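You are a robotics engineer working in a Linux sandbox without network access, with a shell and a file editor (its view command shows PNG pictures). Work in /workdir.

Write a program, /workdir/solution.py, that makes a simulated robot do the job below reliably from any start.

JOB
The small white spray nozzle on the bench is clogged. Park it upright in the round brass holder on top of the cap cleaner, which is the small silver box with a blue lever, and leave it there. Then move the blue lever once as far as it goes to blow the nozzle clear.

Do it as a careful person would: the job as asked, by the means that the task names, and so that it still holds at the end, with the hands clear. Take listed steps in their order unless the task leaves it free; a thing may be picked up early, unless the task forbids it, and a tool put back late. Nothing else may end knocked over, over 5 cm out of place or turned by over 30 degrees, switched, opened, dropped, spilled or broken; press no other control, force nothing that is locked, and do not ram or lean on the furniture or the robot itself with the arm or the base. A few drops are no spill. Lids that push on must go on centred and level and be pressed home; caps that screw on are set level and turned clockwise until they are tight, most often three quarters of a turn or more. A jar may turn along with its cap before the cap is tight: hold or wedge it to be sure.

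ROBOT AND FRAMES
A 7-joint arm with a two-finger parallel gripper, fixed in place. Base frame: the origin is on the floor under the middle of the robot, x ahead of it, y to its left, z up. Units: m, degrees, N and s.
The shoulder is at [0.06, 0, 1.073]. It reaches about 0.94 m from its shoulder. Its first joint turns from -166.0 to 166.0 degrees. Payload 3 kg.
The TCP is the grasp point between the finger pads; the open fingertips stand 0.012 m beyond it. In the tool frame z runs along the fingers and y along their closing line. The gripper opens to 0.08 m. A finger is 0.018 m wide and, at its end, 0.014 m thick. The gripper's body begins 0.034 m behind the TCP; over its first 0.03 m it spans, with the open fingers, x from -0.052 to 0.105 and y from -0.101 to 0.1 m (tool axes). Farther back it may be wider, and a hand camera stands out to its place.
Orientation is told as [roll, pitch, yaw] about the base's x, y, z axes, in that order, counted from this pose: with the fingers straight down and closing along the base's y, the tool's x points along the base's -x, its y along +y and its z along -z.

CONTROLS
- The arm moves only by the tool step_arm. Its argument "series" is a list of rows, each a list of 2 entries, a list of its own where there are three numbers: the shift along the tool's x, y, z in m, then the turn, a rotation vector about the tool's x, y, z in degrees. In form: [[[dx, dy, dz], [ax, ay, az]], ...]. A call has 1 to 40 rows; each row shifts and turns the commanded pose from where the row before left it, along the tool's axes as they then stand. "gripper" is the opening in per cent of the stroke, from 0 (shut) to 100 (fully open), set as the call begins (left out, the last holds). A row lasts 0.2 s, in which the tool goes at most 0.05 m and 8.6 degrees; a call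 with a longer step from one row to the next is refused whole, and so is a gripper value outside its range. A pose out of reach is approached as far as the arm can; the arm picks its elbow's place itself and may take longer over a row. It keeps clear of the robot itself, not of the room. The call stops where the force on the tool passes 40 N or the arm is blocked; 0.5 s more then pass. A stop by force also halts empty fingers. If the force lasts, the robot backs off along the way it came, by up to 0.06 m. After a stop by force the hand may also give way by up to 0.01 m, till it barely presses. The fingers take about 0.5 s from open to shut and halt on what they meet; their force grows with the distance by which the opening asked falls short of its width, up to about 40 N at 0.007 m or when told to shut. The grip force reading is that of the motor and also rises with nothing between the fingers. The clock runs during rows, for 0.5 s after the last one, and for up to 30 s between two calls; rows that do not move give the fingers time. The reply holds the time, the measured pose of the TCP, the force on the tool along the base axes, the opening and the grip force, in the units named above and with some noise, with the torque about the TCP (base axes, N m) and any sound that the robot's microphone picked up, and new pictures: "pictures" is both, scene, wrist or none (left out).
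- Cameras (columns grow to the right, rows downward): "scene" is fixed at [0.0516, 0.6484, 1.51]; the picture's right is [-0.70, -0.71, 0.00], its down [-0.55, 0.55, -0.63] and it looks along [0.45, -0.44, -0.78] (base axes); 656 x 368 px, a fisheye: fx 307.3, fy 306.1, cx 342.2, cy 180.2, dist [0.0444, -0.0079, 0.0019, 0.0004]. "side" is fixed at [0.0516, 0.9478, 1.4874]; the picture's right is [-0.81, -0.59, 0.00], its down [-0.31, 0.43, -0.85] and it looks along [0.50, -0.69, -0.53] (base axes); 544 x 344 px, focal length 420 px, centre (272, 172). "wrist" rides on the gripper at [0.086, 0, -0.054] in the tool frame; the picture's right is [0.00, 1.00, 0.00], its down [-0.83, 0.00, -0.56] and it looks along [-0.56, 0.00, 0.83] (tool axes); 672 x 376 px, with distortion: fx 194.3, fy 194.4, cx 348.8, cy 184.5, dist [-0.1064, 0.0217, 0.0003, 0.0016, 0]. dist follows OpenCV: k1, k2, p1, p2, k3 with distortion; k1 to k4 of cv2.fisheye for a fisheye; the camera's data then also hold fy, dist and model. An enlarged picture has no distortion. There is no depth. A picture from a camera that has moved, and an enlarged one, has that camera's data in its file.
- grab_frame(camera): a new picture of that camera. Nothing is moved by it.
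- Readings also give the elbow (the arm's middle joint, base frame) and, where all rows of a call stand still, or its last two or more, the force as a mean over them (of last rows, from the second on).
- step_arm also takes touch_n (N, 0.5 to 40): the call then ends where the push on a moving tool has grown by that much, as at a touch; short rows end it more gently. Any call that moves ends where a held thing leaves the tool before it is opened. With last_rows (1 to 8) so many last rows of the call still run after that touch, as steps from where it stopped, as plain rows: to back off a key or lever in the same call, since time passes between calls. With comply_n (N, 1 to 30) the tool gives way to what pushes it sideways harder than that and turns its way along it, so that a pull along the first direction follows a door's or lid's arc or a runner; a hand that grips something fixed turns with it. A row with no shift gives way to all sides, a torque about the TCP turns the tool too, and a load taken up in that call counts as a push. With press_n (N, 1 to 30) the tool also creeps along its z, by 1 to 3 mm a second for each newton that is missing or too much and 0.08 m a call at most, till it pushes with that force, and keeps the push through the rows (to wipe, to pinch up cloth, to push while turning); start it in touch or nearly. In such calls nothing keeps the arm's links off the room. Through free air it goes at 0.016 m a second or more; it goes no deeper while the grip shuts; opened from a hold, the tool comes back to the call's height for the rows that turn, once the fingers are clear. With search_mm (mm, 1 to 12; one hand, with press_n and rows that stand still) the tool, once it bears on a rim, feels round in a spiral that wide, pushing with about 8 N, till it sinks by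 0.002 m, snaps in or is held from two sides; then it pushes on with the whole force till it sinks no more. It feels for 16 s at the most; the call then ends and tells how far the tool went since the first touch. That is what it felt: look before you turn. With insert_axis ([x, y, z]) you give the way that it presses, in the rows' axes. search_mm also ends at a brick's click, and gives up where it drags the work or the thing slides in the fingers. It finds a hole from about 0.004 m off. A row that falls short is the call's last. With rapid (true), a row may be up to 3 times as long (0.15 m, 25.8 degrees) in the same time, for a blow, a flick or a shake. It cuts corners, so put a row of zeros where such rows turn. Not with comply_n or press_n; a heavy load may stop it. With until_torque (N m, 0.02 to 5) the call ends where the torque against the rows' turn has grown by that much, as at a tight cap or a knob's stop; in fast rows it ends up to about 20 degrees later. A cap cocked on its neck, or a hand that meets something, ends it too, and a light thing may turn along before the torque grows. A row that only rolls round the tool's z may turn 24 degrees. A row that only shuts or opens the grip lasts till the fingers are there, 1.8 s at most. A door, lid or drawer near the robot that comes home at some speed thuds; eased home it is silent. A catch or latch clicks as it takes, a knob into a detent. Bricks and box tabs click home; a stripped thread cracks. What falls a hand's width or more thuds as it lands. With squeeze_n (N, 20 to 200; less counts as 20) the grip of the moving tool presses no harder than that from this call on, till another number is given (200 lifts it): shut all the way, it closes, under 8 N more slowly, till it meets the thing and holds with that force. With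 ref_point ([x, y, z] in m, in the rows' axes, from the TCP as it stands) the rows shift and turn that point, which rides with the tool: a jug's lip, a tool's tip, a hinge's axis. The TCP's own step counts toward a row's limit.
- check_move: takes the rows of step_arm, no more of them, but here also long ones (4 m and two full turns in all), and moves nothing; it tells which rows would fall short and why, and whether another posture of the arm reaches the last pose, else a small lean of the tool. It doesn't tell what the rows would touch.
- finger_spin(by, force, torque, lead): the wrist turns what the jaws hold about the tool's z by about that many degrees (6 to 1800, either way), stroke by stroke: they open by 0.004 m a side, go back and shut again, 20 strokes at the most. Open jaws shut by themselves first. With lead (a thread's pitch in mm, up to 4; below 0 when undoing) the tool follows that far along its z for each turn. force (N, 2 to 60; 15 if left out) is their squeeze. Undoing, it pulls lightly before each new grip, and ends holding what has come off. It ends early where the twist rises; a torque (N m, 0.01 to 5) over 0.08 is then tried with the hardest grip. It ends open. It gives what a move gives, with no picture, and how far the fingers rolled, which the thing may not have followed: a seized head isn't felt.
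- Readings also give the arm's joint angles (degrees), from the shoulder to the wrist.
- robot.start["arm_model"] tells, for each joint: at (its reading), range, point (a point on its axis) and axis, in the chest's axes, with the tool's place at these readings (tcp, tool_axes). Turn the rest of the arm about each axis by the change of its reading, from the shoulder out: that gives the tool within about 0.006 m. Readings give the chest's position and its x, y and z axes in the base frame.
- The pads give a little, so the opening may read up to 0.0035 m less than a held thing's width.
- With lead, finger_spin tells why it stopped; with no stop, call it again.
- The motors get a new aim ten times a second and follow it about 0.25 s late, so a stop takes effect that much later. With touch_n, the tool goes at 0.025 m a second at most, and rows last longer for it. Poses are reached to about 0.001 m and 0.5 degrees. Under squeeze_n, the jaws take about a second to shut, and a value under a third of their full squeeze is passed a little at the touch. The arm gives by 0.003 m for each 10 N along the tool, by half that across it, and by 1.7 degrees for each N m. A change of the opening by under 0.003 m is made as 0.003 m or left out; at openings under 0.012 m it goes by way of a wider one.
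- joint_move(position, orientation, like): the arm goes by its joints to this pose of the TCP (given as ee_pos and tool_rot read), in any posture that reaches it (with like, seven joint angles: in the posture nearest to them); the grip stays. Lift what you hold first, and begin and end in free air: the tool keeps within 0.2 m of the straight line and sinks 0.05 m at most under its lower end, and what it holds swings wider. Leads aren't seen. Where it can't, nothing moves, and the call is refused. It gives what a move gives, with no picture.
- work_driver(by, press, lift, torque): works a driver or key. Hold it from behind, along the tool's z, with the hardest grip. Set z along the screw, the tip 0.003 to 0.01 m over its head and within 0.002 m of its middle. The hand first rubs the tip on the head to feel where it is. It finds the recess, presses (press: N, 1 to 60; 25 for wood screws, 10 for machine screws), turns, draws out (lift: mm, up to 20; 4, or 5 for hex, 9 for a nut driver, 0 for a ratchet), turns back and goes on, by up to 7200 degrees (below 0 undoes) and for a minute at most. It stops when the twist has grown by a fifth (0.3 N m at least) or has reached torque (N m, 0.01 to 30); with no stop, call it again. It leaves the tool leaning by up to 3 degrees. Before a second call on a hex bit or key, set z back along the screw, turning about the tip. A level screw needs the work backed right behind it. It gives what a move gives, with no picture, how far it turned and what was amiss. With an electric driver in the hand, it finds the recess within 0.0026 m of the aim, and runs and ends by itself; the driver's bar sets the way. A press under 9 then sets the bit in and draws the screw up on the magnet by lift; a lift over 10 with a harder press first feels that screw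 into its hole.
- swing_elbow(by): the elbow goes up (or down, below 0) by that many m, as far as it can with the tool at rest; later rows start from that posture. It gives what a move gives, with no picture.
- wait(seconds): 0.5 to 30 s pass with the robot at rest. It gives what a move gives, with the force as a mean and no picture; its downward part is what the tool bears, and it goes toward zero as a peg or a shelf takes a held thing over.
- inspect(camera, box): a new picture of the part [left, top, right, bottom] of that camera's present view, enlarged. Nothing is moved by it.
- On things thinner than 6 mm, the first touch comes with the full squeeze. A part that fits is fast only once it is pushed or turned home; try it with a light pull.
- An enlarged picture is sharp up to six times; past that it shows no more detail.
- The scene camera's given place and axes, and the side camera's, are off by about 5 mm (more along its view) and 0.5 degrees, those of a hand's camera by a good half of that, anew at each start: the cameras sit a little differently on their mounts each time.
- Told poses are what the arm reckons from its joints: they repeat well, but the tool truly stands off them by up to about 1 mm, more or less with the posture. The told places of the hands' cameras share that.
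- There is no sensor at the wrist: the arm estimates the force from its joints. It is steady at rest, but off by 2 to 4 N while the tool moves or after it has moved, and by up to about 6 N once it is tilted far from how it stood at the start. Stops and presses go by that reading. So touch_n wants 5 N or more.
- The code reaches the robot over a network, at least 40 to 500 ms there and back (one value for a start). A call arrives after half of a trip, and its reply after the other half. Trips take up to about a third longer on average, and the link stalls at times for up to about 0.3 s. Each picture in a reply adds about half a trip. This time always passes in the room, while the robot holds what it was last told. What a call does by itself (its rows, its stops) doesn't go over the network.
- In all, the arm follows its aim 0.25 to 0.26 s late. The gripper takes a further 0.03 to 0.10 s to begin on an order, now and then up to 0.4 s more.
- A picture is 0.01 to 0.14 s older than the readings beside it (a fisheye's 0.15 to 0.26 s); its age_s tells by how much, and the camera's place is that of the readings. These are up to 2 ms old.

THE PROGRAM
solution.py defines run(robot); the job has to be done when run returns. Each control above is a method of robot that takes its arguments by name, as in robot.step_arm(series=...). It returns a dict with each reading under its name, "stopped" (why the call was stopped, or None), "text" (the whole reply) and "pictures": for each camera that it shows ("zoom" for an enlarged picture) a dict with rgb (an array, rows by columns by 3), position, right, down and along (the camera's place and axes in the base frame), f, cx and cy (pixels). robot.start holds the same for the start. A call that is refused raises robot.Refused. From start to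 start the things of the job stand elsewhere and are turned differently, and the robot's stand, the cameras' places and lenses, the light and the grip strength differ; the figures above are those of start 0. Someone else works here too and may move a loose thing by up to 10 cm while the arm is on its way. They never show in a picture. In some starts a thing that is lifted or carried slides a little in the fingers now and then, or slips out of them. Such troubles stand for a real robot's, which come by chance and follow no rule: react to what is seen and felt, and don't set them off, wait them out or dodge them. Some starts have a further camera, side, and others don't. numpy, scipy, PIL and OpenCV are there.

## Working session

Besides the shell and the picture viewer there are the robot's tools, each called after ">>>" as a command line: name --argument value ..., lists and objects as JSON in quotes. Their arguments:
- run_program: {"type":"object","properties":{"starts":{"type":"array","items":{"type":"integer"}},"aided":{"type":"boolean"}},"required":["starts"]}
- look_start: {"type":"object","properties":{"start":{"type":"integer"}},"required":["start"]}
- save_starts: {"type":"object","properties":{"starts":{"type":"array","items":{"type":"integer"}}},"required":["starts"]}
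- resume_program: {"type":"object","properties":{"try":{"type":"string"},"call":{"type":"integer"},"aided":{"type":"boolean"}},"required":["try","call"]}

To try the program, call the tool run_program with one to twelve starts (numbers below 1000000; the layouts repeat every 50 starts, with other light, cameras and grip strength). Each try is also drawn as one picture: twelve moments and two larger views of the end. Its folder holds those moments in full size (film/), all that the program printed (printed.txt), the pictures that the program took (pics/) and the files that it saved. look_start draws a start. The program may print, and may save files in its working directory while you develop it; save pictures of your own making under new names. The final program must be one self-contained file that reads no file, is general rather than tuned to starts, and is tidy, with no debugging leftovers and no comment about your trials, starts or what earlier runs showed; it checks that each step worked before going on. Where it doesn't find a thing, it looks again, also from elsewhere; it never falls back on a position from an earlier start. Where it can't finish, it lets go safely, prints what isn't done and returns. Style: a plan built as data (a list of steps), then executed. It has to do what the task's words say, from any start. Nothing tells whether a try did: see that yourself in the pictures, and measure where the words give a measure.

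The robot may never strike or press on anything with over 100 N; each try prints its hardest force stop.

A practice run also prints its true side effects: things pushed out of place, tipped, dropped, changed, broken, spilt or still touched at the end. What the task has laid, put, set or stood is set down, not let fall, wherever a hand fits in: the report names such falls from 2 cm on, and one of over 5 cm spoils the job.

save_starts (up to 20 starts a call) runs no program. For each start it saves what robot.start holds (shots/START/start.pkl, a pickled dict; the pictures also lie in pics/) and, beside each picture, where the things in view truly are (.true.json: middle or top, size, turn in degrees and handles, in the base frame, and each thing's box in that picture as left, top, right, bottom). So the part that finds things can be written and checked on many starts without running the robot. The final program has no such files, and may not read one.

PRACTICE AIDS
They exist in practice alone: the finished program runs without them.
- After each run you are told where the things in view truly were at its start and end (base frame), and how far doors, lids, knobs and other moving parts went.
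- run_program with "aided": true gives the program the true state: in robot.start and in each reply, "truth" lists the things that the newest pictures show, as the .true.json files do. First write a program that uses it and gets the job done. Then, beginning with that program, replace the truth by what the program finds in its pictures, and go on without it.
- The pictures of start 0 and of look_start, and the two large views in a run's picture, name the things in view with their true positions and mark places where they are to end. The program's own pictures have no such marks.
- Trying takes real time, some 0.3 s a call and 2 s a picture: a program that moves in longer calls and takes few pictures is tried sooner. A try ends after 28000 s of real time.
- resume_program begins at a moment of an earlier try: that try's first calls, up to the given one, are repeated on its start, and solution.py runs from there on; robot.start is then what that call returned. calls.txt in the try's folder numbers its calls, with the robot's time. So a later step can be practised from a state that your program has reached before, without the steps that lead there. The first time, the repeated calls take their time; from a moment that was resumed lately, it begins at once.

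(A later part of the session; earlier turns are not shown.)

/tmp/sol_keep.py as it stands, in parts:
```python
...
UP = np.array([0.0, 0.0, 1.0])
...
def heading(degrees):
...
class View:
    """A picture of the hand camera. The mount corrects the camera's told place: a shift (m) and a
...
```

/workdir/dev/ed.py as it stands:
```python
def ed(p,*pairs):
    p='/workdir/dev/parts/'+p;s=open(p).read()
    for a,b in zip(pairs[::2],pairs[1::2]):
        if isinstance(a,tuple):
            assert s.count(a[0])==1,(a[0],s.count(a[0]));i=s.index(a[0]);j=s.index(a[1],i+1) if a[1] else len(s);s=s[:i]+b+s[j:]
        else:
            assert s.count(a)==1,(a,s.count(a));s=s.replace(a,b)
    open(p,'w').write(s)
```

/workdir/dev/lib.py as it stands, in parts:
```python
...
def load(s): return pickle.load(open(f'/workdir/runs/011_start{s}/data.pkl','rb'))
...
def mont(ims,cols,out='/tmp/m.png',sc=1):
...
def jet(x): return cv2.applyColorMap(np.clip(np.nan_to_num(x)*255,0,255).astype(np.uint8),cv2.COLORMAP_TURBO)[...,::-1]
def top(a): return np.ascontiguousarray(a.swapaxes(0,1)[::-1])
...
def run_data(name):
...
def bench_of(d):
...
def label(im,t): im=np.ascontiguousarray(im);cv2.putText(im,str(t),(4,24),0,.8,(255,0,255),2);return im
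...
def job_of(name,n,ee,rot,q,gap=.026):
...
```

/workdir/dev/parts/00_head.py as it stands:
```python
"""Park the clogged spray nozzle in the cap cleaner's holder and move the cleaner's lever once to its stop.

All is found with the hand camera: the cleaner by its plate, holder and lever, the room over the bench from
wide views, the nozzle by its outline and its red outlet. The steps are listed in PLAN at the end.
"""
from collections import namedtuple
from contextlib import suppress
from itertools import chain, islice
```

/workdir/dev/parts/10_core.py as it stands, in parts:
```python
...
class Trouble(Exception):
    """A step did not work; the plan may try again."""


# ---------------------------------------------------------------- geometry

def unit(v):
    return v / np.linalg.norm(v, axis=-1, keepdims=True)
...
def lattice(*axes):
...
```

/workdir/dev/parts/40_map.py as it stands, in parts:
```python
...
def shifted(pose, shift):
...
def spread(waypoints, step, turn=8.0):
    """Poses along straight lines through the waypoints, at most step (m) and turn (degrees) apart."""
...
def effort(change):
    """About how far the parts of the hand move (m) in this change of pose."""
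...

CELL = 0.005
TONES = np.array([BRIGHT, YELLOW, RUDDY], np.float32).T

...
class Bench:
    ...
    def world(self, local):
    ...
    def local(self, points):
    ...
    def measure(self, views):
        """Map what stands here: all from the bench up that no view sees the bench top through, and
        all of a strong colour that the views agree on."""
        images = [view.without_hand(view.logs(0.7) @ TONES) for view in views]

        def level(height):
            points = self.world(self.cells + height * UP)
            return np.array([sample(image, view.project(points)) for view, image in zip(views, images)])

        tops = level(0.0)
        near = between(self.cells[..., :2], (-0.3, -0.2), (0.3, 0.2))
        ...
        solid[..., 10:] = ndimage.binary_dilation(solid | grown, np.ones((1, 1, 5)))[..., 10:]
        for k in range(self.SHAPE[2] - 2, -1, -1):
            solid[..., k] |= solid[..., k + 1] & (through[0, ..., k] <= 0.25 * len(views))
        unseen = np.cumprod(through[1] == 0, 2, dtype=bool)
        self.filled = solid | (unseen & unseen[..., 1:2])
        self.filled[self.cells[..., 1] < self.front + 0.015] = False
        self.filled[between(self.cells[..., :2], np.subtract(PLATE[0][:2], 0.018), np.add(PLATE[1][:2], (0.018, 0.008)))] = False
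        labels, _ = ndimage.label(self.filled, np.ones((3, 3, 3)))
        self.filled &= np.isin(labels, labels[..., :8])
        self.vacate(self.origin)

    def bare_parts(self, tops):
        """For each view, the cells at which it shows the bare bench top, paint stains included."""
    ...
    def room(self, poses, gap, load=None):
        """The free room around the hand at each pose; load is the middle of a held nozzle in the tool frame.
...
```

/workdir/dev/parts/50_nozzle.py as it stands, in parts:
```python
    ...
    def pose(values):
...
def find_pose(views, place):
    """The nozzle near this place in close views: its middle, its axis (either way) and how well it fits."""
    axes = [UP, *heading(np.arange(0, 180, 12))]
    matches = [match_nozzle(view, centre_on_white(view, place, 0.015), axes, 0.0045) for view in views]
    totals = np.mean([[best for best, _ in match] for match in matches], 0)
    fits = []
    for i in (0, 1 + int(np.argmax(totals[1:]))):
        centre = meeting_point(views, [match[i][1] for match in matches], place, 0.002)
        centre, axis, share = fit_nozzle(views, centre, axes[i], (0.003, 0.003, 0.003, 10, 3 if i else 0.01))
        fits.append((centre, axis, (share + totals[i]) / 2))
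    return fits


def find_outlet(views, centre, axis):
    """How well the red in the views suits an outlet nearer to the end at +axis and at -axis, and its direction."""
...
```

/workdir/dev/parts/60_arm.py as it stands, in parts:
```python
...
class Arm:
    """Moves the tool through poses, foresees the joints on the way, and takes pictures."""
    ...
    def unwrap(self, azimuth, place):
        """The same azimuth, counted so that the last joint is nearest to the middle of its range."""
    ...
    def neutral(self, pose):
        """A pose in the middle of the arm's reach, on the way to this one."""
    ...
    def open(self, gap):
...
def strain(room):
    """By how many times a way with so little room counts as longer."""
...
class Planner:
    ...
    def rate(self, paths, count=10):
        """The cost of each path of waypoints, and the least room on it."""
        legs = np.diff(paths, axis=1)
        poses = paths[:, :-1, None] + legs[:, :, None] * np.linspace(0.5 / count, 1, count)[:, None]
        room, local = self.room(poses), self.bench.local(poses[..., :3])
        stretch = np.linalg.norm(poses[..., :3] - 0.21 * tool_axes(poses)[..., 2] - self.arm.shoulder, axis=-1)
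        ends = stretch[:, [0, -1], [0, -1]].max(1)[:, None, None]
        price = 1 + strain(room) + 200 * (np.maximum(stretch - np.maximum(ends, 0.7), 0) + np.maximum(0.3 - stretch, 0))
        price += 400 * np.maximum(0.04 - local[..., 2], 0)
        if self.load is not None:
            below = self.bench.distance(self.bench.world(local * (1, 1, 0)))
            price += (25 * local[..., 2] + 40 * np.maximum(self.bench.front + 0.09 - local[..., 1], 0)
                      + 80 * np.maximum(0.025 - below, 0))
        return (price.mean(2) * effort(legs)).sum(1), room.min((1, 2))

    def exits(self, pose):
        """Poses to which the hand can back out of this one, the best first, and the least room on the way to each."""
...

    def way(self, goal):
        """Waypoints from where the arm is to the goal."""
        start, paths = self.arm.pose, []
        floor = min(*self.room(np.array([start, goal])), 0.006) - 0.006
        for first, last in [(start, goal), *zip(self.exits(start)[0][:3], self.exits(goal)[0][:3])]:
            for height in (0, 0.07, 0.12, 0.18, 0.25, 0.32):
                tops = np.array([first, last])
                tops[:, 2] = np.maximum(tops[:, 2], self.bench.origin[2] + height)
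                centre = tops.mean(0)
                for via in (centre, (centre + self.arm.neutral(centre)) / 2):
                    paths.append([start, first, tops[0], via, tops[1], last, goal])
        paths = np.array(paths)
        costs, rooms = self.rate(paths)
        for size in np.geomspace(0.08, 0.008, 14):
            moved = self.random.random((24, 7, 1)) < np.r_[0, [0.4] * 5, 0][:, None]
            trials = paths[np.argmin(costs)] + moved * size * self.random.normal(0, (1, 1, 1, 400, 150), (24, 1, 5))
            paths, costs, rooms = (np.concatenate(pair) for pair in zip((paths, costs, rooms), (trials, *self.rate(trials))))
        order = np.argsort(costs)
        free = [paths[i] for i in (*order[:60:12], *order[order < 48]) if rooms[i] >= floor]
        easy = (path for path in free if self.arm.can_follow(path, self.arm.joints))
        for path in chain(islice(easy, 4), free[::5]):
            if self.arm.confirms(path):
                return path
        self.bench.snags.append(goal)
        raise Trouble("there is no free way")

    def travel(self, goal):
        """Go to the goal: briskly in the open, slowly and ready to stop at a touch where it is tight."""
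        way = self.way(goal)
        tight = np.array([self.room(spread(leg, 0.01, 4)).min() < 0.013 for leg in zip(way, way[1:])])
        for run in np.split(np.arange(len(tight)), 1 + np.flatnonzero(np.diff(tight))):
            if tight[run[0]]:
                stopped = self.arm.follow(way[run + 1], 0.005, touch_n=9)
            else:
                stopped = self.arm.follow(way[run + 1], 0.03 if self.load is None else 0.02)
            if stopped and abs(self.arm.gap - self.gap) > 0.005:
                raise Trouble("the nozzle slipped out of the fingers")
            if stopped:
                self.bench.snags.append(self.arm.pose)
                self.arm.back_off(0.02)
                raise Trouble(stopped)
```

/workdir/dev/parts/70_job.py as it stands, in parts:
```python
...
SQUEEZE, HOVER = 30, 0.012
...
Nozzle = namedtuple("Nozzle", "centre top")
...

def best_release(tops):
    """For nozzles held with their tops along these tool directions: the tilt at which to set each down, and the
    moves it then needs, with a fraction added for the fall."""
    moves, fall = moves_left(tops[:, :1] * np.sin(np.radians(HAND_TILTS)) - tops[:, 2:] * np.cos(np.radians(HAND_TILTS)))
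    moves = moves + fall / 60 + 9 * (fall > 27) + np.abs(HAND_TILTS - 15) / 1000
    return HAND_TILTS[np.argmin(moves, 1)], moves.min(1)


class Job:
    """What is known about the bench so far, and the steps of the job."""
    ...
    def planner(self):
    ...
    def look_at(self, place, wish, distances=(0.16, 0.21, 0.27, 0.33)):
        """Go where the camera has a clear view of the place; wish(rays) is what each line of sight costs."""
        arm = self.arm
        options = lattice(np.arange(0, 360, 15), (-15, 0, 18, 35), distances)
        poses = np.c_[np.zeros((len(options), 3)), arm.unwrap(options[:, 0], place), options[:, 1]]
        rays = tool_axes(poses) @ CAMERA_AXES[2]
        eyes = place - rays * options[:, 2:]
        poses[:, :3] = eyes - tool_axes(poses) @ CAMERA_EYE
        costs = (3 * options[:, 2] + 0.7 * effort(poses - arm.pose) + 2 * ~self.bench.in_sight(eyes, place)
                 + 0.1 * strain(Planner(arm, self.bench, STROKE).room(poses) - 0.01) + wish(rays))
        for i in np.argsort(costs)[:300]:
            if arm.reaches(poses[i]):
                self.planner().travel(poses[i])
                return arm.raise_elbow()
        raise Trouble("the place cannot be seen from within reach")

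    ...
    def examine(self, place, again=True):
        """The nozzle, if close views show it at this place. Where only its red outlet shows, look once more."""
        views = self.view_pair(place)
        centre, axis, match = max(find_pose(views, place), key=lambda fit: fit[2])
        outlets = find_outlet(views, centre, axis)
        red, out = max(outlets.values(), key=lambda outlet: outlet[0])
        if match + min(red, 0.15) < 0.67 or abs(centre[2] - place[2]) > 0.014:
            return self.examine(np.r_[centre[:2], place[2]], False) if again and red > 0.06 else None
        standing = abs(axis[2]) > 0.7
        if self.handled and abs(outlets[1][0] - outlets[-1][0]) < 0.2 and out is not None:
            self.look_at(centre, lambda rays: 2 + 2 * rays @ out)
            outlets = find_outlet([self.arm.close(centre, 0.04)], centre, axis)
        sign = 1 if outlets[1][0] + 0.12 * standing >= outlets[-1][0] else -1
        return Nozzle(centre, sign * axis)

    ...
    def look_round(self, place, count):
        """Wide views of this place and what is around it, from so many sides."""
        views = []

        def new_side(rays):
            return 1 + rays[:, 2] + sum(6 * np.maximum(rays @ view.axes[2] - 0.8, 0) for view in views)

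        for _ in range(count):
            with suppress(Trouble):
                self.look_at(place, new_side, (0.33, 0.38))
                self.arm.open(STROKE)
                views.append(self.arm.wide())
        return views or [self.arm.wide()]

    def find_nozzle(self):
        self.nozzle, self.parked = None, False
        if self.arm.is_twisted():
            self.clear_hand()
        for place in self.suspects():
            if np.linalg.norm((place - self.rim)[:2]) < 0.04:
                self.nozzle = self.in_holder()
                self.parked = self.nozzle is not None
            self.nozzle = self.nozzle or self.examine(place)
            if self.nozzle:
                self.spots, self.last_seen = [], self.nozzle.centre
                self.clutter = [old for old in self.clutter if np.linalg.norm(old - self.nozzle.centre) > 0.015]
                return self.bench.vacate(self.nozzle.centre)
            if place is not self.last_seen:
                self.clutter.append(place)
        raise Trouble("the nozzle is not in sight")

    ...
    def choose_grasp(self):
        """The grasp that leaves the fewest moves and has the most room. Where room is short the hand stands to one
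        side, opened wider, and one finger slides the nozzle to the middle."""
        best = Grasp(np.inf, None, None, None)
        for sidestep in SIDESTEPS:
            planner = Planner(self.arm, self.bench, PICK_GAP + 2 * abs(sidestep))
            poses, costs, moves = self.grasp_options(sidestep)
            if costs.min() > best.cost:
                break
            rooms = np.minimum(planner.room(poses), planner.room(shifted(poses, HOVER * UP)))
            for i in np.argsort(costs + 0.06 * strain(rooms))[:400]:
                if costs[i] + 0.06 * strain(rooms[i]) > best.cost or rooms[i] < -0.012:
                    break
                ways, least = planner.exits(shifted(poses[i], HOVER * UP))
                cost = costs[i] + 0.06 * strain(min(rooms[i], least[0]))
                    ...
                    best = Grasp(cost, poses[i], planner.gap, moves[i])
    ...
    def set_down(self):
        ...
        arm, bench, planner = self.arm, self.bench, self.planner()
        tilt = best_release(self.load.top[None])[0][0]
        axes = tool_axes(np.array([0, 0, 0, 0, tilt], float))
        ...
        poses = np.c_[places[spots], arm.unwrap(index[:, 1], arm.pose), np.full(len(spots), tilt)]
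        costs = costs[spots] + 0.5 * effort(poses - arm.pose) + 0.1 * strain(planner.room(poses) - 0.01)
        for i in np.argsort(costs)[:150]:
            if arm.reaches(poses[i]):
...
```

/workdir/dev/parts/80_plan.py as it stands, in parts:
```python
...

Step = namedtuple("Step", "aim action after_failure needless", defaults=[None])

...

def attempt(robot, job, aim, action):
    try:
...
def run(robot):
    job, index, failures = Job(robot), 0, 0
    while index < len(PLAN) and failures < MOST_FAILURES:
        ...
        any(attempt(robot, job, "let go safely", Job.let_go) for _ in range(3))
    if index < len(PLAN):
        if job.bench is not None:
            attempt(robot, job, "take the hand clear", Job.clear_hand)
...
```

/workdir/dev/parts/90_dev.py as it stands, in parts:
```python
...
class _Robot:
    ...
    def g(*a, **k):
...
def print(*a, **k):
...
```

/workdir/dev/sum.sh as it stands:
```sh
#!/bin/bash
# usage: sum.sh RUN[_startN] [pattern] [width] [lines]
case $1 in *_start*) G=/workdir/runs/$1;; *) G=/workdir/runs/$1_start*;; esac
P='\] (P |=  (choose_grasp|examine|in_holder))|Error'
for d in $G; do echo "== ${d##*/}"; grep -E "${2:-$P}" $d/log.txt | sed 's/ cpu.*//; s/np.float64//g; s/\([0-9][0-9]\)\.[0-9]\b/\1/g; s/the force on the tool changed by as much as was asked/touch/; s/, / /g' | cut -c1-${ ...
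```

```bash
cd /workdir; cat > /tmp/a.py <<'E'
import sys; sys.path.insert(0,'/workdir/dev')
from lib import *
d=run_data('021_start114') if glob.glob('/workdir/runs/021_start114') else run_data('020_start114')
print(d['truth']['stirring stick'])
B=bench_of(d)
R=[r for r in d['rec'] if r['tag'] in('survey',) and r['pic']['rgb'].shape[1]==672]
print(len(R))
ims=[r['view'].rgb for r in R]
h=(B.filled*np.arange(1,55)).max(-1)
m=cv2.resize(top(jet(h/54)),(672,376),interpolation=cv2.INTER_NEAREST)
mont([ims[3],ims[4],ims[2],m],2)
E
python3 /tmp/a.py
```

```text
{'name': 'stirring stick', 'centre': [0.475, 0.57, 0.988], 'size': [0.018, 0.006, 0.21], 'yaw': -90.0, 'tilt': 9, 'foot_top_z': [0.884, 1.092]}
14
```

View /tmp/m.png

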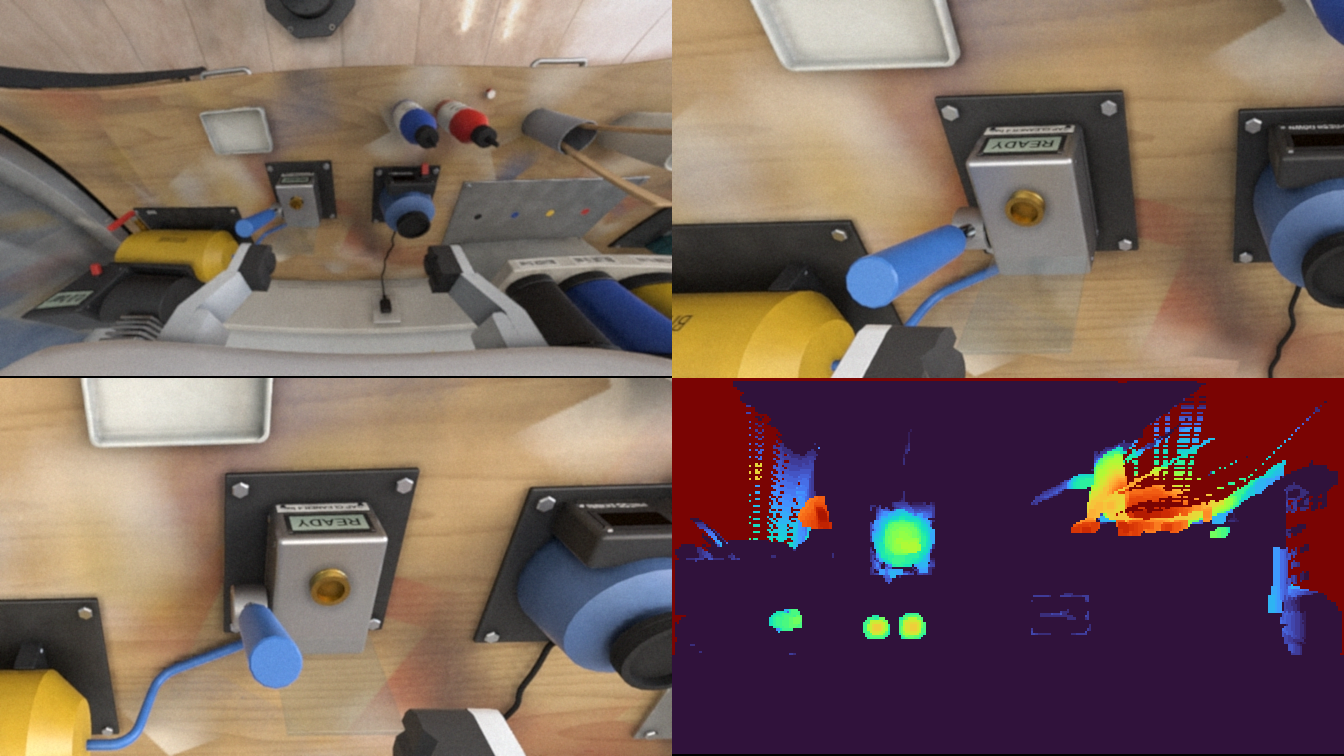

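```bash
cd /workdir; dev/sum.sh 022_start133 '\] (P |=  (choose_grasp|examine|in_holder|white_things|find_pose))|Error' 200 40; dev/sum.sh 022_start129 'touch|force|blocked' 220 20
```

```text
== 022_start133
[  59] =  white_things [[-156 -212 11] [-174 -37 11] [460 79 11] [-178 109 11] [-302 -42 11] [515 82 11]]
[  85] =  find_pose [([-154 -212 7.0] [-0.0 -0.0 1.0] 0.69 'err[-0.4 1.2 1.2]t0') ([-154 -212 7.3] [-0.82 0.57 0.05] 0.54 'err[0.2 1.6 1.5]t0')]
[  85] =  examine ([-156 -211 11] ([-154 -212 7.0] [-0.0 -0.0 1.0]))
[  85] =  choose_grasp (([-154 -212 19] 86 40) 0 'gap' 26 'room' 24 0.03)
[  92] P  Could not pick up the nozzle: the nozzle is no longer where it was.
[ 101] =  find_pose [([-174 -221 0.7] [-0.0 -0.0 1.0] 0.06 'err[-81 33 -5.1]t0') ([-174 -221 1.6] [0.68 0.74 0.0] 0.07 'err[-81 35 -4.2]t0')]
[ 101] =  examine ([-154 -212 7.0] None)
[ 117] =  white_things [[-95 -186 11] [-382 -242 11] [-177 -40 11] [-395 256 11] [-178 106 11] [-304 -42 11]]
[ 132] =  find_pose [([-94 -186 18] [0.0 0.0 1.0] 0.45 'err[-0.8 1.1 12]t0') ([-94 -185 9.6] [0.07 1.0 0.01] 0.46 'err[0.1 2.3 3.9]t0')]
[ 132] =  examine ([-95 -185 11] None)
[ 147] =  find_pose [([-388 -254 -8.0] [0.0 0.0 1.0] 0.12 'err[-253 165 -13]t0') ([-388 -255 -5.7] [0.68 0.73 -0.02] 0.32 'err[-254 164 -11]t0')]
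[ 147] =  examine ([-382 -241 11] None)
[ 159] =  find_pose [([-175 -36 1.8] [0.0 0.0 1.0] 0.49 'err[51 163 -4.0]t0') ([-175 -40 6.1] [0.66 0.75 -0.01] 0.56 'err[48 160 0.4]t0')]
[ 159] =  examine ([-176 -39 11] None)
[ 207] =  white_things [[-95 -186 11] [-302 -42 11] [-179 110 11] [459 79 11] [201 76 11] [-306 106 11]]
[ 222] =  find_pose [([-93 -185 6.8] [0.0 0.0 1.0] 0.81 'err[0.1 1.0 1.0]t0') ([-93 -185 7.4] [0.97 0.24 0.01] 0.55 'err[0.8 1.4 1.7]t0')]
[ 222] =  examine ([-95 -185 11] ([-93 -185 6.8] [0.0 0.0 1.0]))
[ 222] =  choose_grasp (([-93 -185 19] 241 40) 0 'gap' 26 'room' 25 0.03)
[ 268] =  in_holder ([-1.0 -0.9 72] 'err[-0.1 1.3 2.8]t0')
[ 323] =  in_holder ([-0.9 -0.9 72] 'err[-0.1 1.2 2.8]t0')
[ 329] P  The nozzle stands in the holder and the lever has been moved once to its stop.
== 022_start129
[ 139]    call 66 18 {'touch_n': 9} [0.0925 0.7084 0.9162] [0.1 0.5 -130] F [-1.2 0.4 0.3] gap 0.0801 [56 45 41 85 -33 60 -124] stopped in row 17: touch; the commanded pose now lies on the row's line as far along as the 
[ 142] !  take stopped in row 17: touch
[ 142] !  present_nozzle stopped in row 17: touch
[ 142] P  Could not stand the nozzle where it can be taken: stopped in row 17: touch.
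[ 144]    call 69 5 {'touch_n': 9} [0.1036 0.7088 0.9491] [-0.1 -0.1 -132] F [-1.3 0.6 0.1] gap 0.0801 [54 43 42 84 -30 64 -125] 
[ 168]    call 79 9 {'touch_n': 9} [0.1012 0.718 0.9113] [0.0 -10 20] F [-0.5 1.6 0.7] gap 0.0796 [83 38 6.7 87 -17 51 78] 
[ 176]    call 84 9 {'touch_n': 7} [0.1006 0.7172 0.899] [0.0 -10 20] F [-0.6 1.3 0.5] gap 0.0796 [83 39 6.5 88 -17 50 79] 
[ 187]    call 89 21 {'touch_n': 9} [0.0967 0.7122 1.004] [0.2 -2.1 25] F [-1.5 0.4 0.0] gap 0.0134 [78 32 12 82 -9.3 64 66] 
[ 196]    call 91 16 {'touch_n': 6} [0.226 0.4683 0.899] [0.1 -10 20] F [-2.4 -1.6 3.2] gap 0.0134 [59 6.3 10 141 -20 26 68] stopped in row 14: touch; the commanded pose now lies on the row's line as far along as the too
[ 225]    call 106 8 {'touch_n': 7} [0.2274 0.4684 0.9003] [0.0 35 -169] F [-2.0 -1.5 2.5] gap 0.0265 [46 7.8 28 140 -69 38 -56] 
[ 236]    call 112 7 {'touch_n': 9} [0.3684 0.5371 0.9773] [0.2 35 -179] F [-2.6 -1.2 0.8] gap 0.0138 [46 15 20 118 -55 46 -74] 
[ 242]    call 115 13 {'touch_n': 6} [0.3679 0.537 0.9645] [-0.4 35 179] F [-2.9 -0.4 2.2] gap 0.0138 [46 16 20 118 -57 45 -72] stopped in row 12: touch; the commanded pose now lies on the row's line as far along as the 
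[ 261]    call 124 9 {'touch_n': 9} [0.4221 0.511 1.0727] [0.1 0.0 44] F [-0.3 1.0 -0.1] gap 0.0 [42 13 13 100 -3.3 66 12] 
[ 271]    call 128 20 {'touch_n': 25} [0.3787 0.4691 1.0071] [0.1 -0.1 44] F [2.8 3.1 1.8] gap 0.0 [42 7.3 13 119 -2.1 53 13] 
[ 275]    call 129 23 {'touch_n': 12} [0.3713 0.4626 0.9948] [-0.1 -0.2 44] F [1.9 1.5 2.6] gap 0.0 [42 6.8 14 122 -2.2 51 13] stopped in row 15: touch; the commanded pose now lies on the row's line as far along as the t
[ 299]    call 139 8 {'touch_n': 9} [0.4099 0.4919 1.075] [-0.2 0.2 41] F [-0.6 2.3 0.1] gap 0.0 [41 9.8 14 105 -2.8 65 14] 
```

```bash
cd /workdir; grep -nE "pic |examine" runs/022_start133/log.txt | sed -n 24,48p | cut -c1-100; cat > /tmp/a.py <<'E'
import sys; sys.path.insert(0,'/workdir/dev')
from lib import *
d=run_data('022_start133')
R=[(i,r) for i,r in enumerate(d['rec']) if r['tag']=='examine']
print([i for i,r in R])
mont([label(r['view'].rgb,i) for i,r in R[4:6]+R[-2:]],2,sc=0.8)
E
python3 /tmp/a.py
```

```text
70:[  85.3] =  examine ([-156.5, -211.5, 11.0], ([-154.8, -212.8, 7.0], [-0.0, -0.0, 1.0])) cpu 1.4
79:[  92.2]    pic 22 inspect
88:[  92.2] > examine
91:[  95.6]    pic 23 inspect
94:[ 101.0]    pic 24 inspect
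97:[ 101.0] =  examine ([-154.8, -212.8, 7.0], None) cpu 1.0
102:[ 108.6]    pic 25 grab_frame
105:[ 112.8]    pic 26 grab_frame
108:[ 117.9]    pic 27 grab_frame
111:[ 117.9] > examine
115:[ 126.3]    pic 28 inspect
118:[ 132.2]    pic 29 inspect
121:[ 132.2] =  examine ([-95.1, -185.7, 11.0], None) cpu 1.8
122:[ 132.2] > examine
125:[ 138.9]    pic 30 inspect
128:[ 147.7]    pic 31 inspect
131:[ 147.7] =  examine ([-382.4, -241.9, 11.0], None) cpu 1.3
132:[ 147.7] > examine
135:[ 154.0]    pic 32 inspect
138:[ 159.2]    pic 33 inspect
141:[ 159.2] =  examine ([-176.8, -39.5, 11.0], None) cpu 1.0
148:[ 170.8]    pic 34 grab_frame
150:[ 175.0]    pic 35 grab_frame
151:[ 175.0]    pic 36 inspect
153:[ 179.6]    pic 37 grab_frame
[20, 21, 23, 24, 28, 29, 30, 31, 32, 33, 48, 49]
```

View /tmp/m.png

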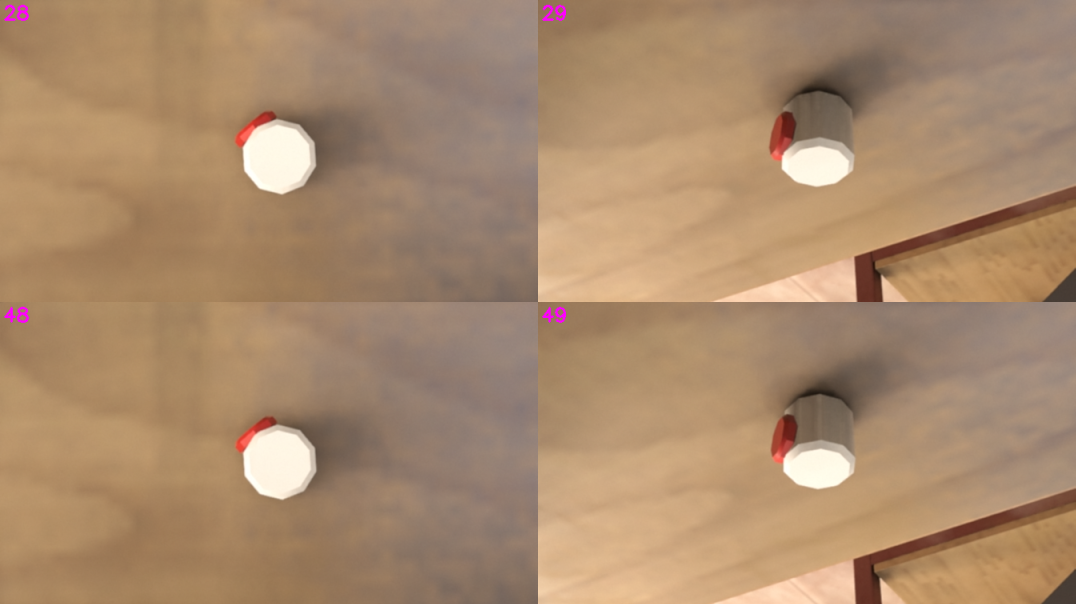

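```bash
cd /workdir; cat > dev/t_ex.py <<'E'
import sys,re; sys.path.insert(0,'/workdir/dev')
from lib import *
import os
if not os.path.exists('/tmp/pairs.pkl'):
    P=[]
    for dd in sorted(glob.glob('/workdir/runs/02[012]_start*')+glob.glob('/workdir/runs/019_start*')):
        name=os.path.basename(dd); d=pickle.load(open(dd+'/data.pkl','rb')); c=d['cleaner']; ax=np.array([heading(c[3]),heading(c[3]+90),UP])
        pics=[];on=False
        for l in open(dd+'/log.txt'):
            if '> examine' in l: pics=[]
            m=re.search(r'pic (\d+) inspect',l)
            if m: pics.append(int(m.group(1)))
            m=re.search(r'=  examine \(\[(.*?)\], (None)?',l)
            if m and len(pics)>=2:
                place=c[:3]+np.array(eval(m.group(1)))/1000@ax
                r=[d['rec'][i] for i in pics[:2]]
                P.append((name,pics[0],place,r,m.group(2) is None)); pics=[]
    pickle.dump(P,open('/tmp/pairs.pkl','wb'))
P=pickle.load(open('/tmp/pairs.pkl','rb'))
print(len(P))
k=int(sys.argv[1]); out=[]
for name,i,place,r,ok in P[k::2]:
    views=[View(dict(x['pic'],rgb=cv2.imdecode(x['pic']['rgb'],1)),x['mount']) for x in r]
    t=r[1]['truth']; there=np.linalg.norm(np.array(t['centre'])-place)<0.02
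    centre,axis,match=max(find_pose(views,place),key=lambda f:f[2])
    red=max(v[0] for v in find_outlet(views,centre,axis).values())
    out.append((name,i,there,ok,match,red,np.linalg.norm(centre-t['centre']),abs(axis[2]),t['tilt'],centre[2]-place[2]))
pickle.dump(out,open(f'/tmp/ex_{sys.argv[2]}_{k}.pkl','wb'))
E
cat > dev/t_ex2.py <<'E'
import pickle,sys,numpy as np
R=sum([pickle.load(open(f'/tmp/ex_{sys.argv[1]}_{k}.pkl','rb')) for k in (0,1)],[])
sc=lambda r:r[4]+min(r[5],.15)
pos=sorted([r for r in R if r[2]],key=sc);neg=sorted([r for r in R if not r[2]],key=lambda r:-sc(r))
f=lambda r:print(r[0],r[1],r[3],'m%.2f r%.2f e%.1f ax%.1f t%s dz%.0f'%(r[4],r[5],r[6]*1e3,r[7],r[8],r[9]*1e3))
print('pos',len(pos));[f(r) for r in pos[:7]];print('neg',len(neg));[f(r) for r in neg[:6]]
print('bad');[f(r) for r in pos if r[6]>.0035 or (r[7]>.7)!=(abs(r[8]-90)>45)]
E
cd dev; python3 - <<'E'
import sys;sys.argv=['',0,'x']
exec(open('t_ex.py').read().split("P=pickle.load")[0])
E
export OMP_NUM_THREADS=1 OPENBLAS_NUM_THREADS=1; time (python3 t_ex.py 0 a & python3 t_ex.py 1 a; wait); python3 t_ex2.py a
```

```text
247
247
pos 77
022_start133 28 False m0.46 r0.02 e4.6 ax0.0 t0 dz-1
022_start139 20 False m0.48 r0.12 e12.2 ax1.0 t0 dz9
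020_start108 20 True m0.54 r0.67 e1.6 ax1.0 t0 dz-2
022_start107 20 True m0.65 r0.73 e1.3 ax1.0 t0 dz-4
019_start26 33 True m0.69 r0.36 e0.8 ax1.0 t0 dz-4
022_start133 20 True m0.69 r0.48 e1.8 ax1.0 t0 dz-4
022_start136 39 True m0.71 r0.44 e0.8 ax0.0 t90 dz-0
neg 170
022_start136 407 False m0.63 r0.00 e1044.1 ax0.0 t90 dz-3
020_start105 58 True m0.45 r0.43 e4.4 ax0.0 t0 dz3
019_start11 30 False m0.59 r0.00 e550.4 ax0.0 t0 dz4
022_start136 421 False m0.58 r0.00 e1061.9 ax0.0 t90 dz4
022_start136 417 False m0.56 r0.00 e958.8 ax0.0 t90 dz-5
022_start136 469 False m0.55 r0.00 e1044.9 ax0.0 t90 dz-3
bad
022_start133 28 False m0.46 r0.02 e4.6 ax0.0 t0 dz-1
022_start139 20 False m0.48 r0.12 e12.2 ax1.0 t0 dz9
real	0m56.189s
user	1m49.257s
sys	0m1.372s
```

```bash
cd /workdir/dev; python3 - <<'E'
from ed import ed
ed('50_nozzle.py','axes, 0.0045) for view in views]','axes, 0.008) for view in views]')
E
export OMP_NUM_THREADS=1 OPENBLAS_NUM_THREADS=1; time (python3 t_ex.py 0 b & python3 t_ex.py 1 b; wait); python3 t_ex2.py b
```

```text
247
247
pos 77
022_start133 20 True m0.69 r0.48 e1.8 ax1.0 t0 dz-4
019_start26 33 True m0.69 r0.36 e0.8 ax1.0 t0 dz-4
022_start107 20 True m0.70 r0.73 e1.3 ax1.0 t0 dz-4
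022_start136 39 True m0.71 r0.44 e0.8 ax0.0 t90 dz-0
022_start101 20 True m0.72 r0.45 e1.1 ax1.0 t0 dz-3
019_start26 25 True m0.74 r0.42 e0.9 ax1.0 t0 dz-4
022_start139 20 False m0.74 r0.72 e0.5 ax1.0 t0 dz-3
neg 170
020_start105 58 True m0.73 r0.58 e1.4 ax1.0 t0 dz0
022_start136 131 False m0.64 r0.00 e1088.2 ax0.0 t90 dz-3
022_start136 407 False m0.63 r0.00 e1044.1 ax0.0 t90 dz-3
019_start11 30 False m0.59 r0.00 e550.4 ax0.0 t0 dz4
022_start136 421 False m0.58 r0.00 e1061.9 ax0.0 t90 dz4
022_start136 80 False m0.58 r0.00 e960.2 ax0.0 t90 dz-3
bad
real	1m34.416s
user	3m3.700s
sys	0m1.544s
```

```bash
cd /workdir/dev; cp -r parts parts_022; python3 - <<'E'
from ed import ed
ed('10_core.py','''    """A step did not work; the plan may try again."""
''','''    """A step did not work; the plan may try again."""


class OutOfReach(Trouble):
    """The hand cannot get there; nothing has moved."""
''')
ed('40_map.py','''        self.filled &= np.isin(labels, labels[..., :8])
''','''        self.filled &= np.isin(labels, labels[..., :8])
        far_and_tall = self.filled[..., 14] & (np.abs(self.cells[..., 0]) > WELL_SEEN)
        self.filled[ndimage.binary_dilation(far_and_tall, np.ones((3, 3)), 4), 18:45] = True
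''','''CELL = 0.005
''','''CELL, WELL_SEEN = 0.005, 0.46
''','''        all of a strong colour that the views agree on."""''','''        all of a strong colour that the views agree on. At the bench's far ends thin things go unseen,
        so the room over what stands there counts as taken."""''')
ed('60_arm.py','''            price += (25 * local[..., 2] + 40 * np.maximum(self.bench.front + 0.09 - local[..., 1], 0)
''','''            price += (400 * local[..., 2] ** 2 + 40 * np.maximum(self.bench.front + 0.09 - local[..., 1], 0)
''',('''    def way(self, goal):''','''        costs, rooms = self.rate(paths)
'''),'''    def drafts(self, start, goal):
        """First tries at a way: over the top at several heights, and with the turn made low at some spot."""
        ends, floor, paths = [(start, goal), *zip(self.exits(start)[0][:3], self.exits(goal)[0][:3])], self.bench.origin[2], []
        for first, last in ends:
            for height in (0, 0.07, 0.12, 0.18, 0.25, 0.32):
                tops = np.array([first, last])
                tops[:, 2] = np.maximum(tops[:, 2], floor + height)
                centre = tops.mean(0)
                for via in (centre, (centre + self.arm.neutral(centre)) / 2):
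                    paths.append([start, first, tops[0], via, tops[1], last, goal])
        if self.load is not None:
            for (first, last), spot in product(ends[:2], start[:2] + lattice(*[np.linspace(-0.12, 0.12, 7)] * 2)):
                turn = [np.r_[spot, floor + 0.04, pose[3:]] for pose in (start, goal)]
                paths.append([start, first, *turn, np.r_[(spot + last[:2]) / 2, last[2:]], last, goal])
        return np.array(paths)

    def way(self, goal):
        """Waypoints from where the arm is to the goal."""
        paths = self.drafts(self.arm.pose, goal)
        least, count = min(*self.room(np.array([self.arm.pose, goal])), 0.006) - 0.006, len(paths)
''','''order[order < 48]) if rooms[i] >= floor]''','''order[order < count][:48]) if rooms[i] >= least]''',
'''raise Trouble("there is no free way")''','''raise OutOfReach("there is no free way")''',
'''if stopped and abs(self.arm.gap - self.gap) > 0.005:''','''if stopped and self.load is not None and abs(self.arm.gap - self.gap) > 0.005:''')
ed('00_head.py','chain, islice','chain, islice, product')
ed('70_job.py','''def best_release(tops):''','''def best_release(tops, most_fall=27):''','9 * (fall > 27)','9 * (fall > most_fall)',
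'best_release(self.load.top[None])','best_release(self.load.top[None], 34)',
'''raise Trouble("the place cannot be seen from within reach")''','''raise OutOfReach("the place cannot be seen from within reach")''',
'min(red, 0.15) < 0.67','min(red, 0.15) < 0.7',
'''            self.nozzle = self.nozzle or self.examine(place)
''','''            with suppress(OutOfReach):
                self.nozzle = self.nozzle or self.examine(place)
''','''            with suppress(Trouble):
                self.look_at(place, new_side''','''            with suppress(OutOfReach):
                self.look_at(place, new_side''',
'''        costs = costs[spots] + 0.5 * effort(poses - arm.pose) + 0.1 * strain(planner.room(poses) - 0.01)
''','''        low_ways = np.stack(np.broadcast_arrays(arm.pose, poses + np.r_[HOVER * UP, 0, 0]), 1)
        costs = (costs[spots] + 0.5 * effort(poses - arm.pose) + 0.05 * strain(planner.room(poses))
                 + 0.5 * np.minimum(planner.rate(low_ways)[0], 1.5))
''')
ed('80_plan.py',('Step = namedtuple','def attempt'),'''Step = namedtuple("Step", "aim action tries after_failure needless", defaults=[None])

PLAN = [
    Step("find the cap cleaner", Job.find_cleaner, 3, Job.find_cleaner),
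    Step("map the bench", Job.map_bench, 3, Job.find_cleaner),
    Step("measure the holder", Job.measure_holder, 4, Job.map_bench),
    Step("find the nozzle", Job.find_nozzle, 5, Job.find_nozzle),
    Step("stand the nozzle where it can be taken", Job.present_nozzle, 12, Job.find_nozzle, lambda job: job.parked),
    Step("pick up the nozzle", Job.pick_up, 12, Job.find_nozzle, lambda job: job.parked),
    Step("park the nozzle in the holder", Job.park, 12, Job.find_nozzle, lambda job: job.parked),
    Step("see that the nozzle stands in the holder", Job.check_parked, 5, Job.find_nozzle),
    Step("move the lever once to its stop", Job.work_lever, 4, Job.work_lever, lambda job: job.lever_moved),
    Step("see that the nozzle has stayed in the holder", Job.check_parked, 3, Job.find_nozzle),
    Step("take the hand clear", Job.clear_hand, 3, Job.clear_hand),
]


''',('''    job, index, failures = Job''','''    if index < len(PLAN):
        if job'''),'''    job, index, tries_left = Job(robot), 0, [step.tries for step in PLAN]
    while index < len(PLAN) and min(tries_left) > 0:
        step = PLAN[index]
        if (step.needless and step.needless(job)) or attempt(robot, job, step.aim, step.action):
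            index += 1
            continue
        tries_left[index] -= 1
        index = [other.action for other in PLAN].index(step.after_failure)
        any(attempt(robot, job, "let go safely", Job.let_go) for _ in range(3))
''')
E
./build.sh; cd ..; grep -n "call" runs/022_start136/log.txt | awk '{t=substr($0,index($0,"[")+1,6)+0} (t>108&&t<115)||(t>270&&t<276)||(t>312&&t<317)' | cut -c1-230;  grep -n "check_load" runs/022_start136/log.txt | cut -c1-150; grep map_bench runs/022_start136/log.txt
```

```text
1585 /workdir/solution.py
87:[ 109.8]    call 51 9 {'touch_n': 7} [0.1801, 0.5971, 0.8998] [-0.1, 35.0, -45.1] F [-0.3, 0.2, 0.2] gap 0.0259 [59.9, 21.3, 15.8, 122.2, 54.4, 30.8, 72.7] 
88:[ 112.5]    call 52 7 {'gripper': 0.0, 'squeeze_n': 30} [0.1799, 0.5959, 0.8999] [0.1, 34.6, -45.0] F [0.1, -0.1, 0.2] gap 0.0138 [60.1, 21.1, 15.6, 122.4, 54.0, 30.5, 73.0] 
89:[ 114.6]    call 53 6 {} [0.1799, 0.596, 0.9121] [0.1, 34.6, -45.0] F [0.0, 1.0, -1.0] gap 0.0138 [60.2, 19.6, 15.4, 122.6, 53.0, 31.5, 74.5] 
216:[ 272.0]    call 130 7 {'gripper': 0.0, 'squeeze_n': 30} [0.2044, 0.4913, 0.896] [-0.3, -19.6, -95.8] F [-1.5, 1.0, 0.5] gap 0.0138 [75.9, 18.2, -1.4, 119.2, -2.9, 61.9, -187.9] 
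217:[ 274.1]    call 131 6 {} [0.2044, 0.4914, 0.9075] [0.2, -19.8, -96.0] F [-1.0, 1.0, -0.2] gap 0.0138 [75.9, 17.1, -1.3, 118.9, -3.4, 63.5, -187.4] 
254:[ 314.2]    call 149 7 {'gripper': 0.0, 'squeeze_n': 30} [0.2035, 0.4881, 0.8966] [-0.2, 47.0, -140.5] F [-1.3, 2.8, -1.6] gap 0.0138 [58.8, 7.8, 16.7, 142.2, -111.5, 29.0, -41.3] 
255:[ 316.3]    call 150 6 {} [0.2033, 0.4882, 0.9075] [0.5, 47.2, -140.0] F [-0.7, 1.6, -2.2] gap 0.0138 [58.7, 6.0, 16.7, 142.6, -109.1, 28.6, -43.9] 
90:[ 114.6] > check_load
94:[ 114.6] =  check_load ([-7.1, 0.2, 10.0], 'err[-0.8, 0.0, -0.2]t0') cpu 0.1
178:[ 235.6] > check_load
182:[ 235.6] =  check_load ([-1.5, -0.4, 8.5], 'err[-1.2, 0.5, -0.1]t90') cpu 0.1
218:[ 274.1] > check_load
222:[ 274.1] =  check_load ([-0.9, 0.6, 9.1], 'err[-0.4, -1.6, -0.8]t89') cpu 0.1
256:[ 316.3] > check_load
260:[ 316.3] =  check_load ([-4.4, 0.5, 7.7], 'err[-0.3, -0.5, -2.0]t90') cpu 0.1
[  19.5] > map_bench
[  64.6] =  map_bench (np.float64(-0.24000000000000002), array([  0.3315,   0.5728,   0.8798, 314.7191])) cpu 9.2
```

```bash
cd /workdir/dev; python3 - <<'E'
from ed import ed
ed('70_job.py','poses + np.r_[HOVER * UP, 0, 0]','shifted(poses, HOVER * UP)')
E
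cat > t_low.py <<'E'
import sys,re,os; sys.path.insert(0,'/workdir/dev')
from lib import *
Arm.confirms=lambda s,p:True
k=int(sys.argv[1])
for dd in sorted(glob.glob('/workdir/runs/02[012]_start*'))[k::2]:
    name=os.path.basename(dd); L=open(dd+'/log.txt').read().split('\n'); last=None;load=None;inpark=False
    for l in L:
        m=re.search(r'call \d+ \d+ \{.*?\} (\[.*?\]) (\[.*?\]) F .* gap (\S+) (\[.*?\])',l)
        if m: last=[eval(g) for g in m.groups()]
        m=re.search(r'=  check_load \((\[.*?\])',l)
        if m: load=np.array(eval(m.group(1)))/1000
        if '> park' in l: inpark=True
        m=re.search(r"=  way \(\((\[.*?\]), (\d+), (-?\d+)\).*'z', (\[.*?\])",l)
        if m and inpark:
            inpark=False; old=eval(m.group(4))
            if max(old)<112: continue
            j=job_of(name,int(name.split('start')[1]),last[0],last[1],last[3],last[2]); j.load=Nozzle(load,UP)
            p=j.bench.world(np.array(eval(m.group(1)))/1000); g=np.r_[p,j.arm.unwrap(j.bench.yaw+int(m.group(2)),p),int(m.group(3))]
            t=time.time()
            try: w=j.planner().way(g)
            except Trouble as e: print(name,e); continue
            P=spread(w,.02); z=j.bench.local(P[:,:3])[:,2]
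            print(name[4:],np.round(j.bench.local(w[0,:3])[:2]*1e3).astype(int).tolist(),round(w[0,3]-g[3]),old,'->',[int(j.bench.local(q[:3])[2]*1e3) for q in w],'rows',len(z),'high',(z>.06).sum(),'room %.0f'%(j.planner().rate(w[None])[1][0]*1e3),'%.1fs'%(time.time()-t),flush=True)
E
export OMP_NUM_THREADS=1 OPENBLAS_NUM_THREADS=1; (python3 t_low.py 0 & python3 t_low.py 1; wait) 2>&1 | sed 's/, / /g' | sort
```

```text
start100 [254 -4] -10 [32 39 49 182 129 107 97] -> [32 50 26 144 75 96 97] rows 31 high 20 room 11 0.4s
start103 [165 -57] 15 [32 52 52 90 113 113 97] -> [32 42 40 45 69 100 97] rows 20 high 7 room 11 0.4s
start105 [-102 -71] -225 [31 37 37 123 106 106 97] -> [31 53 48 50 111 106 97] rows 46 high 11 room 12 0.8s
start105 [-77 -123] -135 [32 52 64 124 103 103 98] -> [32 62 79 73 94 106 97] rows 25 high 23 room 12 0.7s
start106 [104 -142] 0 [32 63 75 107 115 113 97] -> [32 51 41 41 68 106 97] rows 17 high 8 room 11 0.4s
start107 [-357 -138] -21 [31 91 161 158 111 109 97] -> [31 67 178 130 114 97 97] rows 28 high 26 room 12 0.4s
start108 [149 -34] -256 [33 72 111 223 116 119 97] -> [32 49 42 40 102 103 97] rows 55 high 12 room 12 0.4s
start109 [-300 -241] -10 [31 87 134 161 120 118 97] -> [31 40 41 53 61 88 97] rows 33 high 16 room 10 0.4s
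start112 [-40 -169] 40 [32 52 52 67 117 117 97] -> [32 50 53 82 102 102 97] rows 13 high 8 room 12 0.4s
start114 [-371 -201] 30 [31 57 180 206 109 106 97] -> [31 48 118 169 47 104 97] rows 38 high 32 room 12 0.4s
start115 [128 -116] 4 [32 49 79 98 106 113 97] -> [32 43 40 40 67 106 97] rows 18 high 8 room 12 0.5s
start117 [113 -190] 0 [32 40 69 95 120 120 97] -> [32 48 44 41 99 106 97] rows 17 high 9 room 11 0.4s
start125 [-61 -142] -125 [32 49 49 77 113 113 97] -> [32 54 54 68 101 101 97] rows 21 high 15 room 13 0.4s
start127 [208 -64] 0 [32 71 109 144 114 107 98] -> [32 42 40 40 64 107 98] rows 21 high 8 room 11 0.4s
start132 [105 -68] -211 [32 48 140 196 103 106 97] -> [32 42 49 38 60 101 97] rows 51 high 9 room 12 0.4s
start134 [-114 -215] 45 [32 52 37 122 109 109 97] -> [32 32 180 246 180 97 97] rows 30 high 28 room 8 0.4s
start135 [-165 -198] 55 [31 50 48 151 80 108 97] -> [31 51 40 40 106 106 97] rows 27 high 9 room 11 0.5s
start136 [-123 -91] -226 [32 42 45 148 102 102 97] -> [32 46 49 48 80 101 97] rows 46 high 9 room 13 0.4s
```

```bash
cd /workdir/dev; sed -e 's/\[k::2\]:/:\n    if "134" not in dd: continue/' -e 's/^Arm.confirms.*/Arm.confirms=lambda s,p:True\nimport inspect\nsrc=open("parts\/60_arm.py").read().replace("            if np.linalg.norm(miss[:3]) > 0.004 or not between(joints, low, high):\\n","            if np.linalg.norm(miss[:3]) > 0.004 or not between(joints, low, high):\\n                print(np.degrees(joints).round(), pose, np.flatnonzero((joints<low)|(joints>high)))\\n");exec(src);Arm.confirms=lambda s,p:True/' t_low.py > /tmp/t.py; python3 /tmp/t.py 0 | cut -c1-150 | awk 'NR<8 || NR%8==0'; grep -B3 -A6 "> park" ../runs/022_start134/log.txt | grep -E "call|way" | cut -c1-200 | head
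```

```text
start134 [-114, -215] 45 [32, 52, 37, 122, 109, 109, 97] -> [32, 32, 180, 246, 180, 97, 97] rows 30 high 28 room 8 0.5s
[  94.0] =  way (([0.1, -0.4, 97.4], 46, 35), 'room', [26.3, 12.3], [12.3], 'z', [32, 52, 37, 122, 109, 109, 97]) cpu 0.4
[  99.7]    call 54 19 {} [0.3855, 0.5644, 0.9886] [0.4, 38.3, 178.6] F [0.8, -0.3, -0.3] gap 0.0134 [27.8, 25.0, 44.1, 109.5, -67.2, 59.1, -70.1] 
[ 101.9]    call 55 7 {'touch_n': 9} [0.403, 0.5736, 0.9784] [0.1, 35.3, 179.8] F [-0.3, 0.4, -0.5] gap 0.0134 [27.0, 28.4, 43.5, 106.4, -66.6, 57.1, -73.8] 
```

```bash
cd /workdir/dev; python3 - <<'E'
from ed import ed
ed('60_arm.py','''            trials = paths[np.argmin(costs)] + moved''','''            best = np.argmin(costs + 500 * np.maximum(least + 0.004 - rooms, 0))
            trials = paths[best] + moved''','''        order = np.argsort(costs)
        free = [paths[i] for i in (*order[:60:12], *order[order < count][:48]) if rooms[i] >= least]
''','''        order = np.argsort(costs + 500 * np.maximum(least + 0.004 - rooms, 0))
        order = order[rooms[order] >= least]
        free = paths[np.r_[order[:60:12], order[order < count][:48]]]
''')
E
export OMP_NUM_THREADS=1 OPENBLAS_NUM_THREADS=1; (python3 t_low.py 0 & python3 t_low.py 1; wait) 2>&1 | sed 's/, / /g' | sort | grep -E "134|107|114|100|105"; sed -n '/def way/,/def travel/p' parts/60_arm.py
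```

```text
start100 [254 -4] -10 [32 39 49 182 129 107 97] -> [32 50 26 144 75 96 97] rows 31 high 20 room 11 0.4s
start103 [165 -57] 15 [32 52 52 90 113 113 97] -> [32 42 40 45 69 100 97] rows 20 high 7 room 11 0.4s
start105 [-102 -71] -225 [31 37 37 123 106 106 97] -> [31 53 48 50 111 106 97] rows 46 high 11 room 12 0.9s
start105 [-77 -123] -135 [32 52 64 124 103 103 98] -> [32 62 79 73 94 106 97] rows 25 high 23 room 12 0.8s
start106 [104 -142] 0 [32 63 75 107 115 113 97] -> [32 51 41 41 68 106 97] rows 17 high 8 room 11 0.4s
start107 [-357 -138] -21 [31 91 161 158 111 109 97] -> [31 31 164 120 101 97 97] rows 30 high 28 room 13 0.4s
start109 [-300 -241] -10 [31 87 134 161 120 118 97] -> [31 62 108 165 93 90 97] rows 30 high 28 room 10 0.5s
start114 [-371 -201] 30 [31 57 180 206 109 106 97] -> [31 36 100 175 54 104 97] rows 37 high 32 room 10 0.5s
start127 [208 -64] 0 [32 71 109 144 114 107 98] -> [32 42 40 40 64 107 98] rows 21 high 8 room 11 0.4s
start132 [105 -68] -211 [32 48 140 196 103 106 97] -> [32 42 49 38 60 101 97] rows 51 high 9 room 12 0.5s
start134 [-114 -215] 45 [32 52 37 122 109 109 97] -> [32 32 180 246 180 97 97] rows 30 high 28 room 8 0.4s
    def way(self, goal):
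        """Waypoints from where the arm is to the goal."""
        paths = self.drafts(self.arm.pose, goal)
        least, count = min(*self.room(np.array([self.arm.pose, goal])), 0.006) - 0.006, len(paths)
        costs, rooms = self.rate(paths)
        for size in np.geomspace(0.08, 0.008, 14):
            moved = self.random.random((24, 7, 1)) < np.r_[0, [0.4] * 5, 0][:, None]
            best = np.argmin(costs + 500 * np.maximum(least + 0.004 - rooms, 0))
            trials = paths[best] + moved * size * self.random.normal(0, (1, 1, 1, 400, 150), (24, 1, 5))
            paths, costs, rooms = (np.concatenate(pair) for pair in zip((paths, costs, rooms), (trials, *self.rate(trials))))
        order = np.argsort(costs + 500 * np.maximum(least + 0.004 - rooms, 0))
        order = order[rooms[order] >= least]
        free = paths[np.r_[order[:60:12], order[order < count][:48]]]
        easy = (path for path in free if self.arm.can_follow(path, self.arm.joints))
        for path in chain(islice(easy, 4), free[::5]):
            if self.arm.confirms(path):
                return path
        self.bench.snags.append(goal)
        raise OutOfReach("there is no free way")

    def travel(self, goal):
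```

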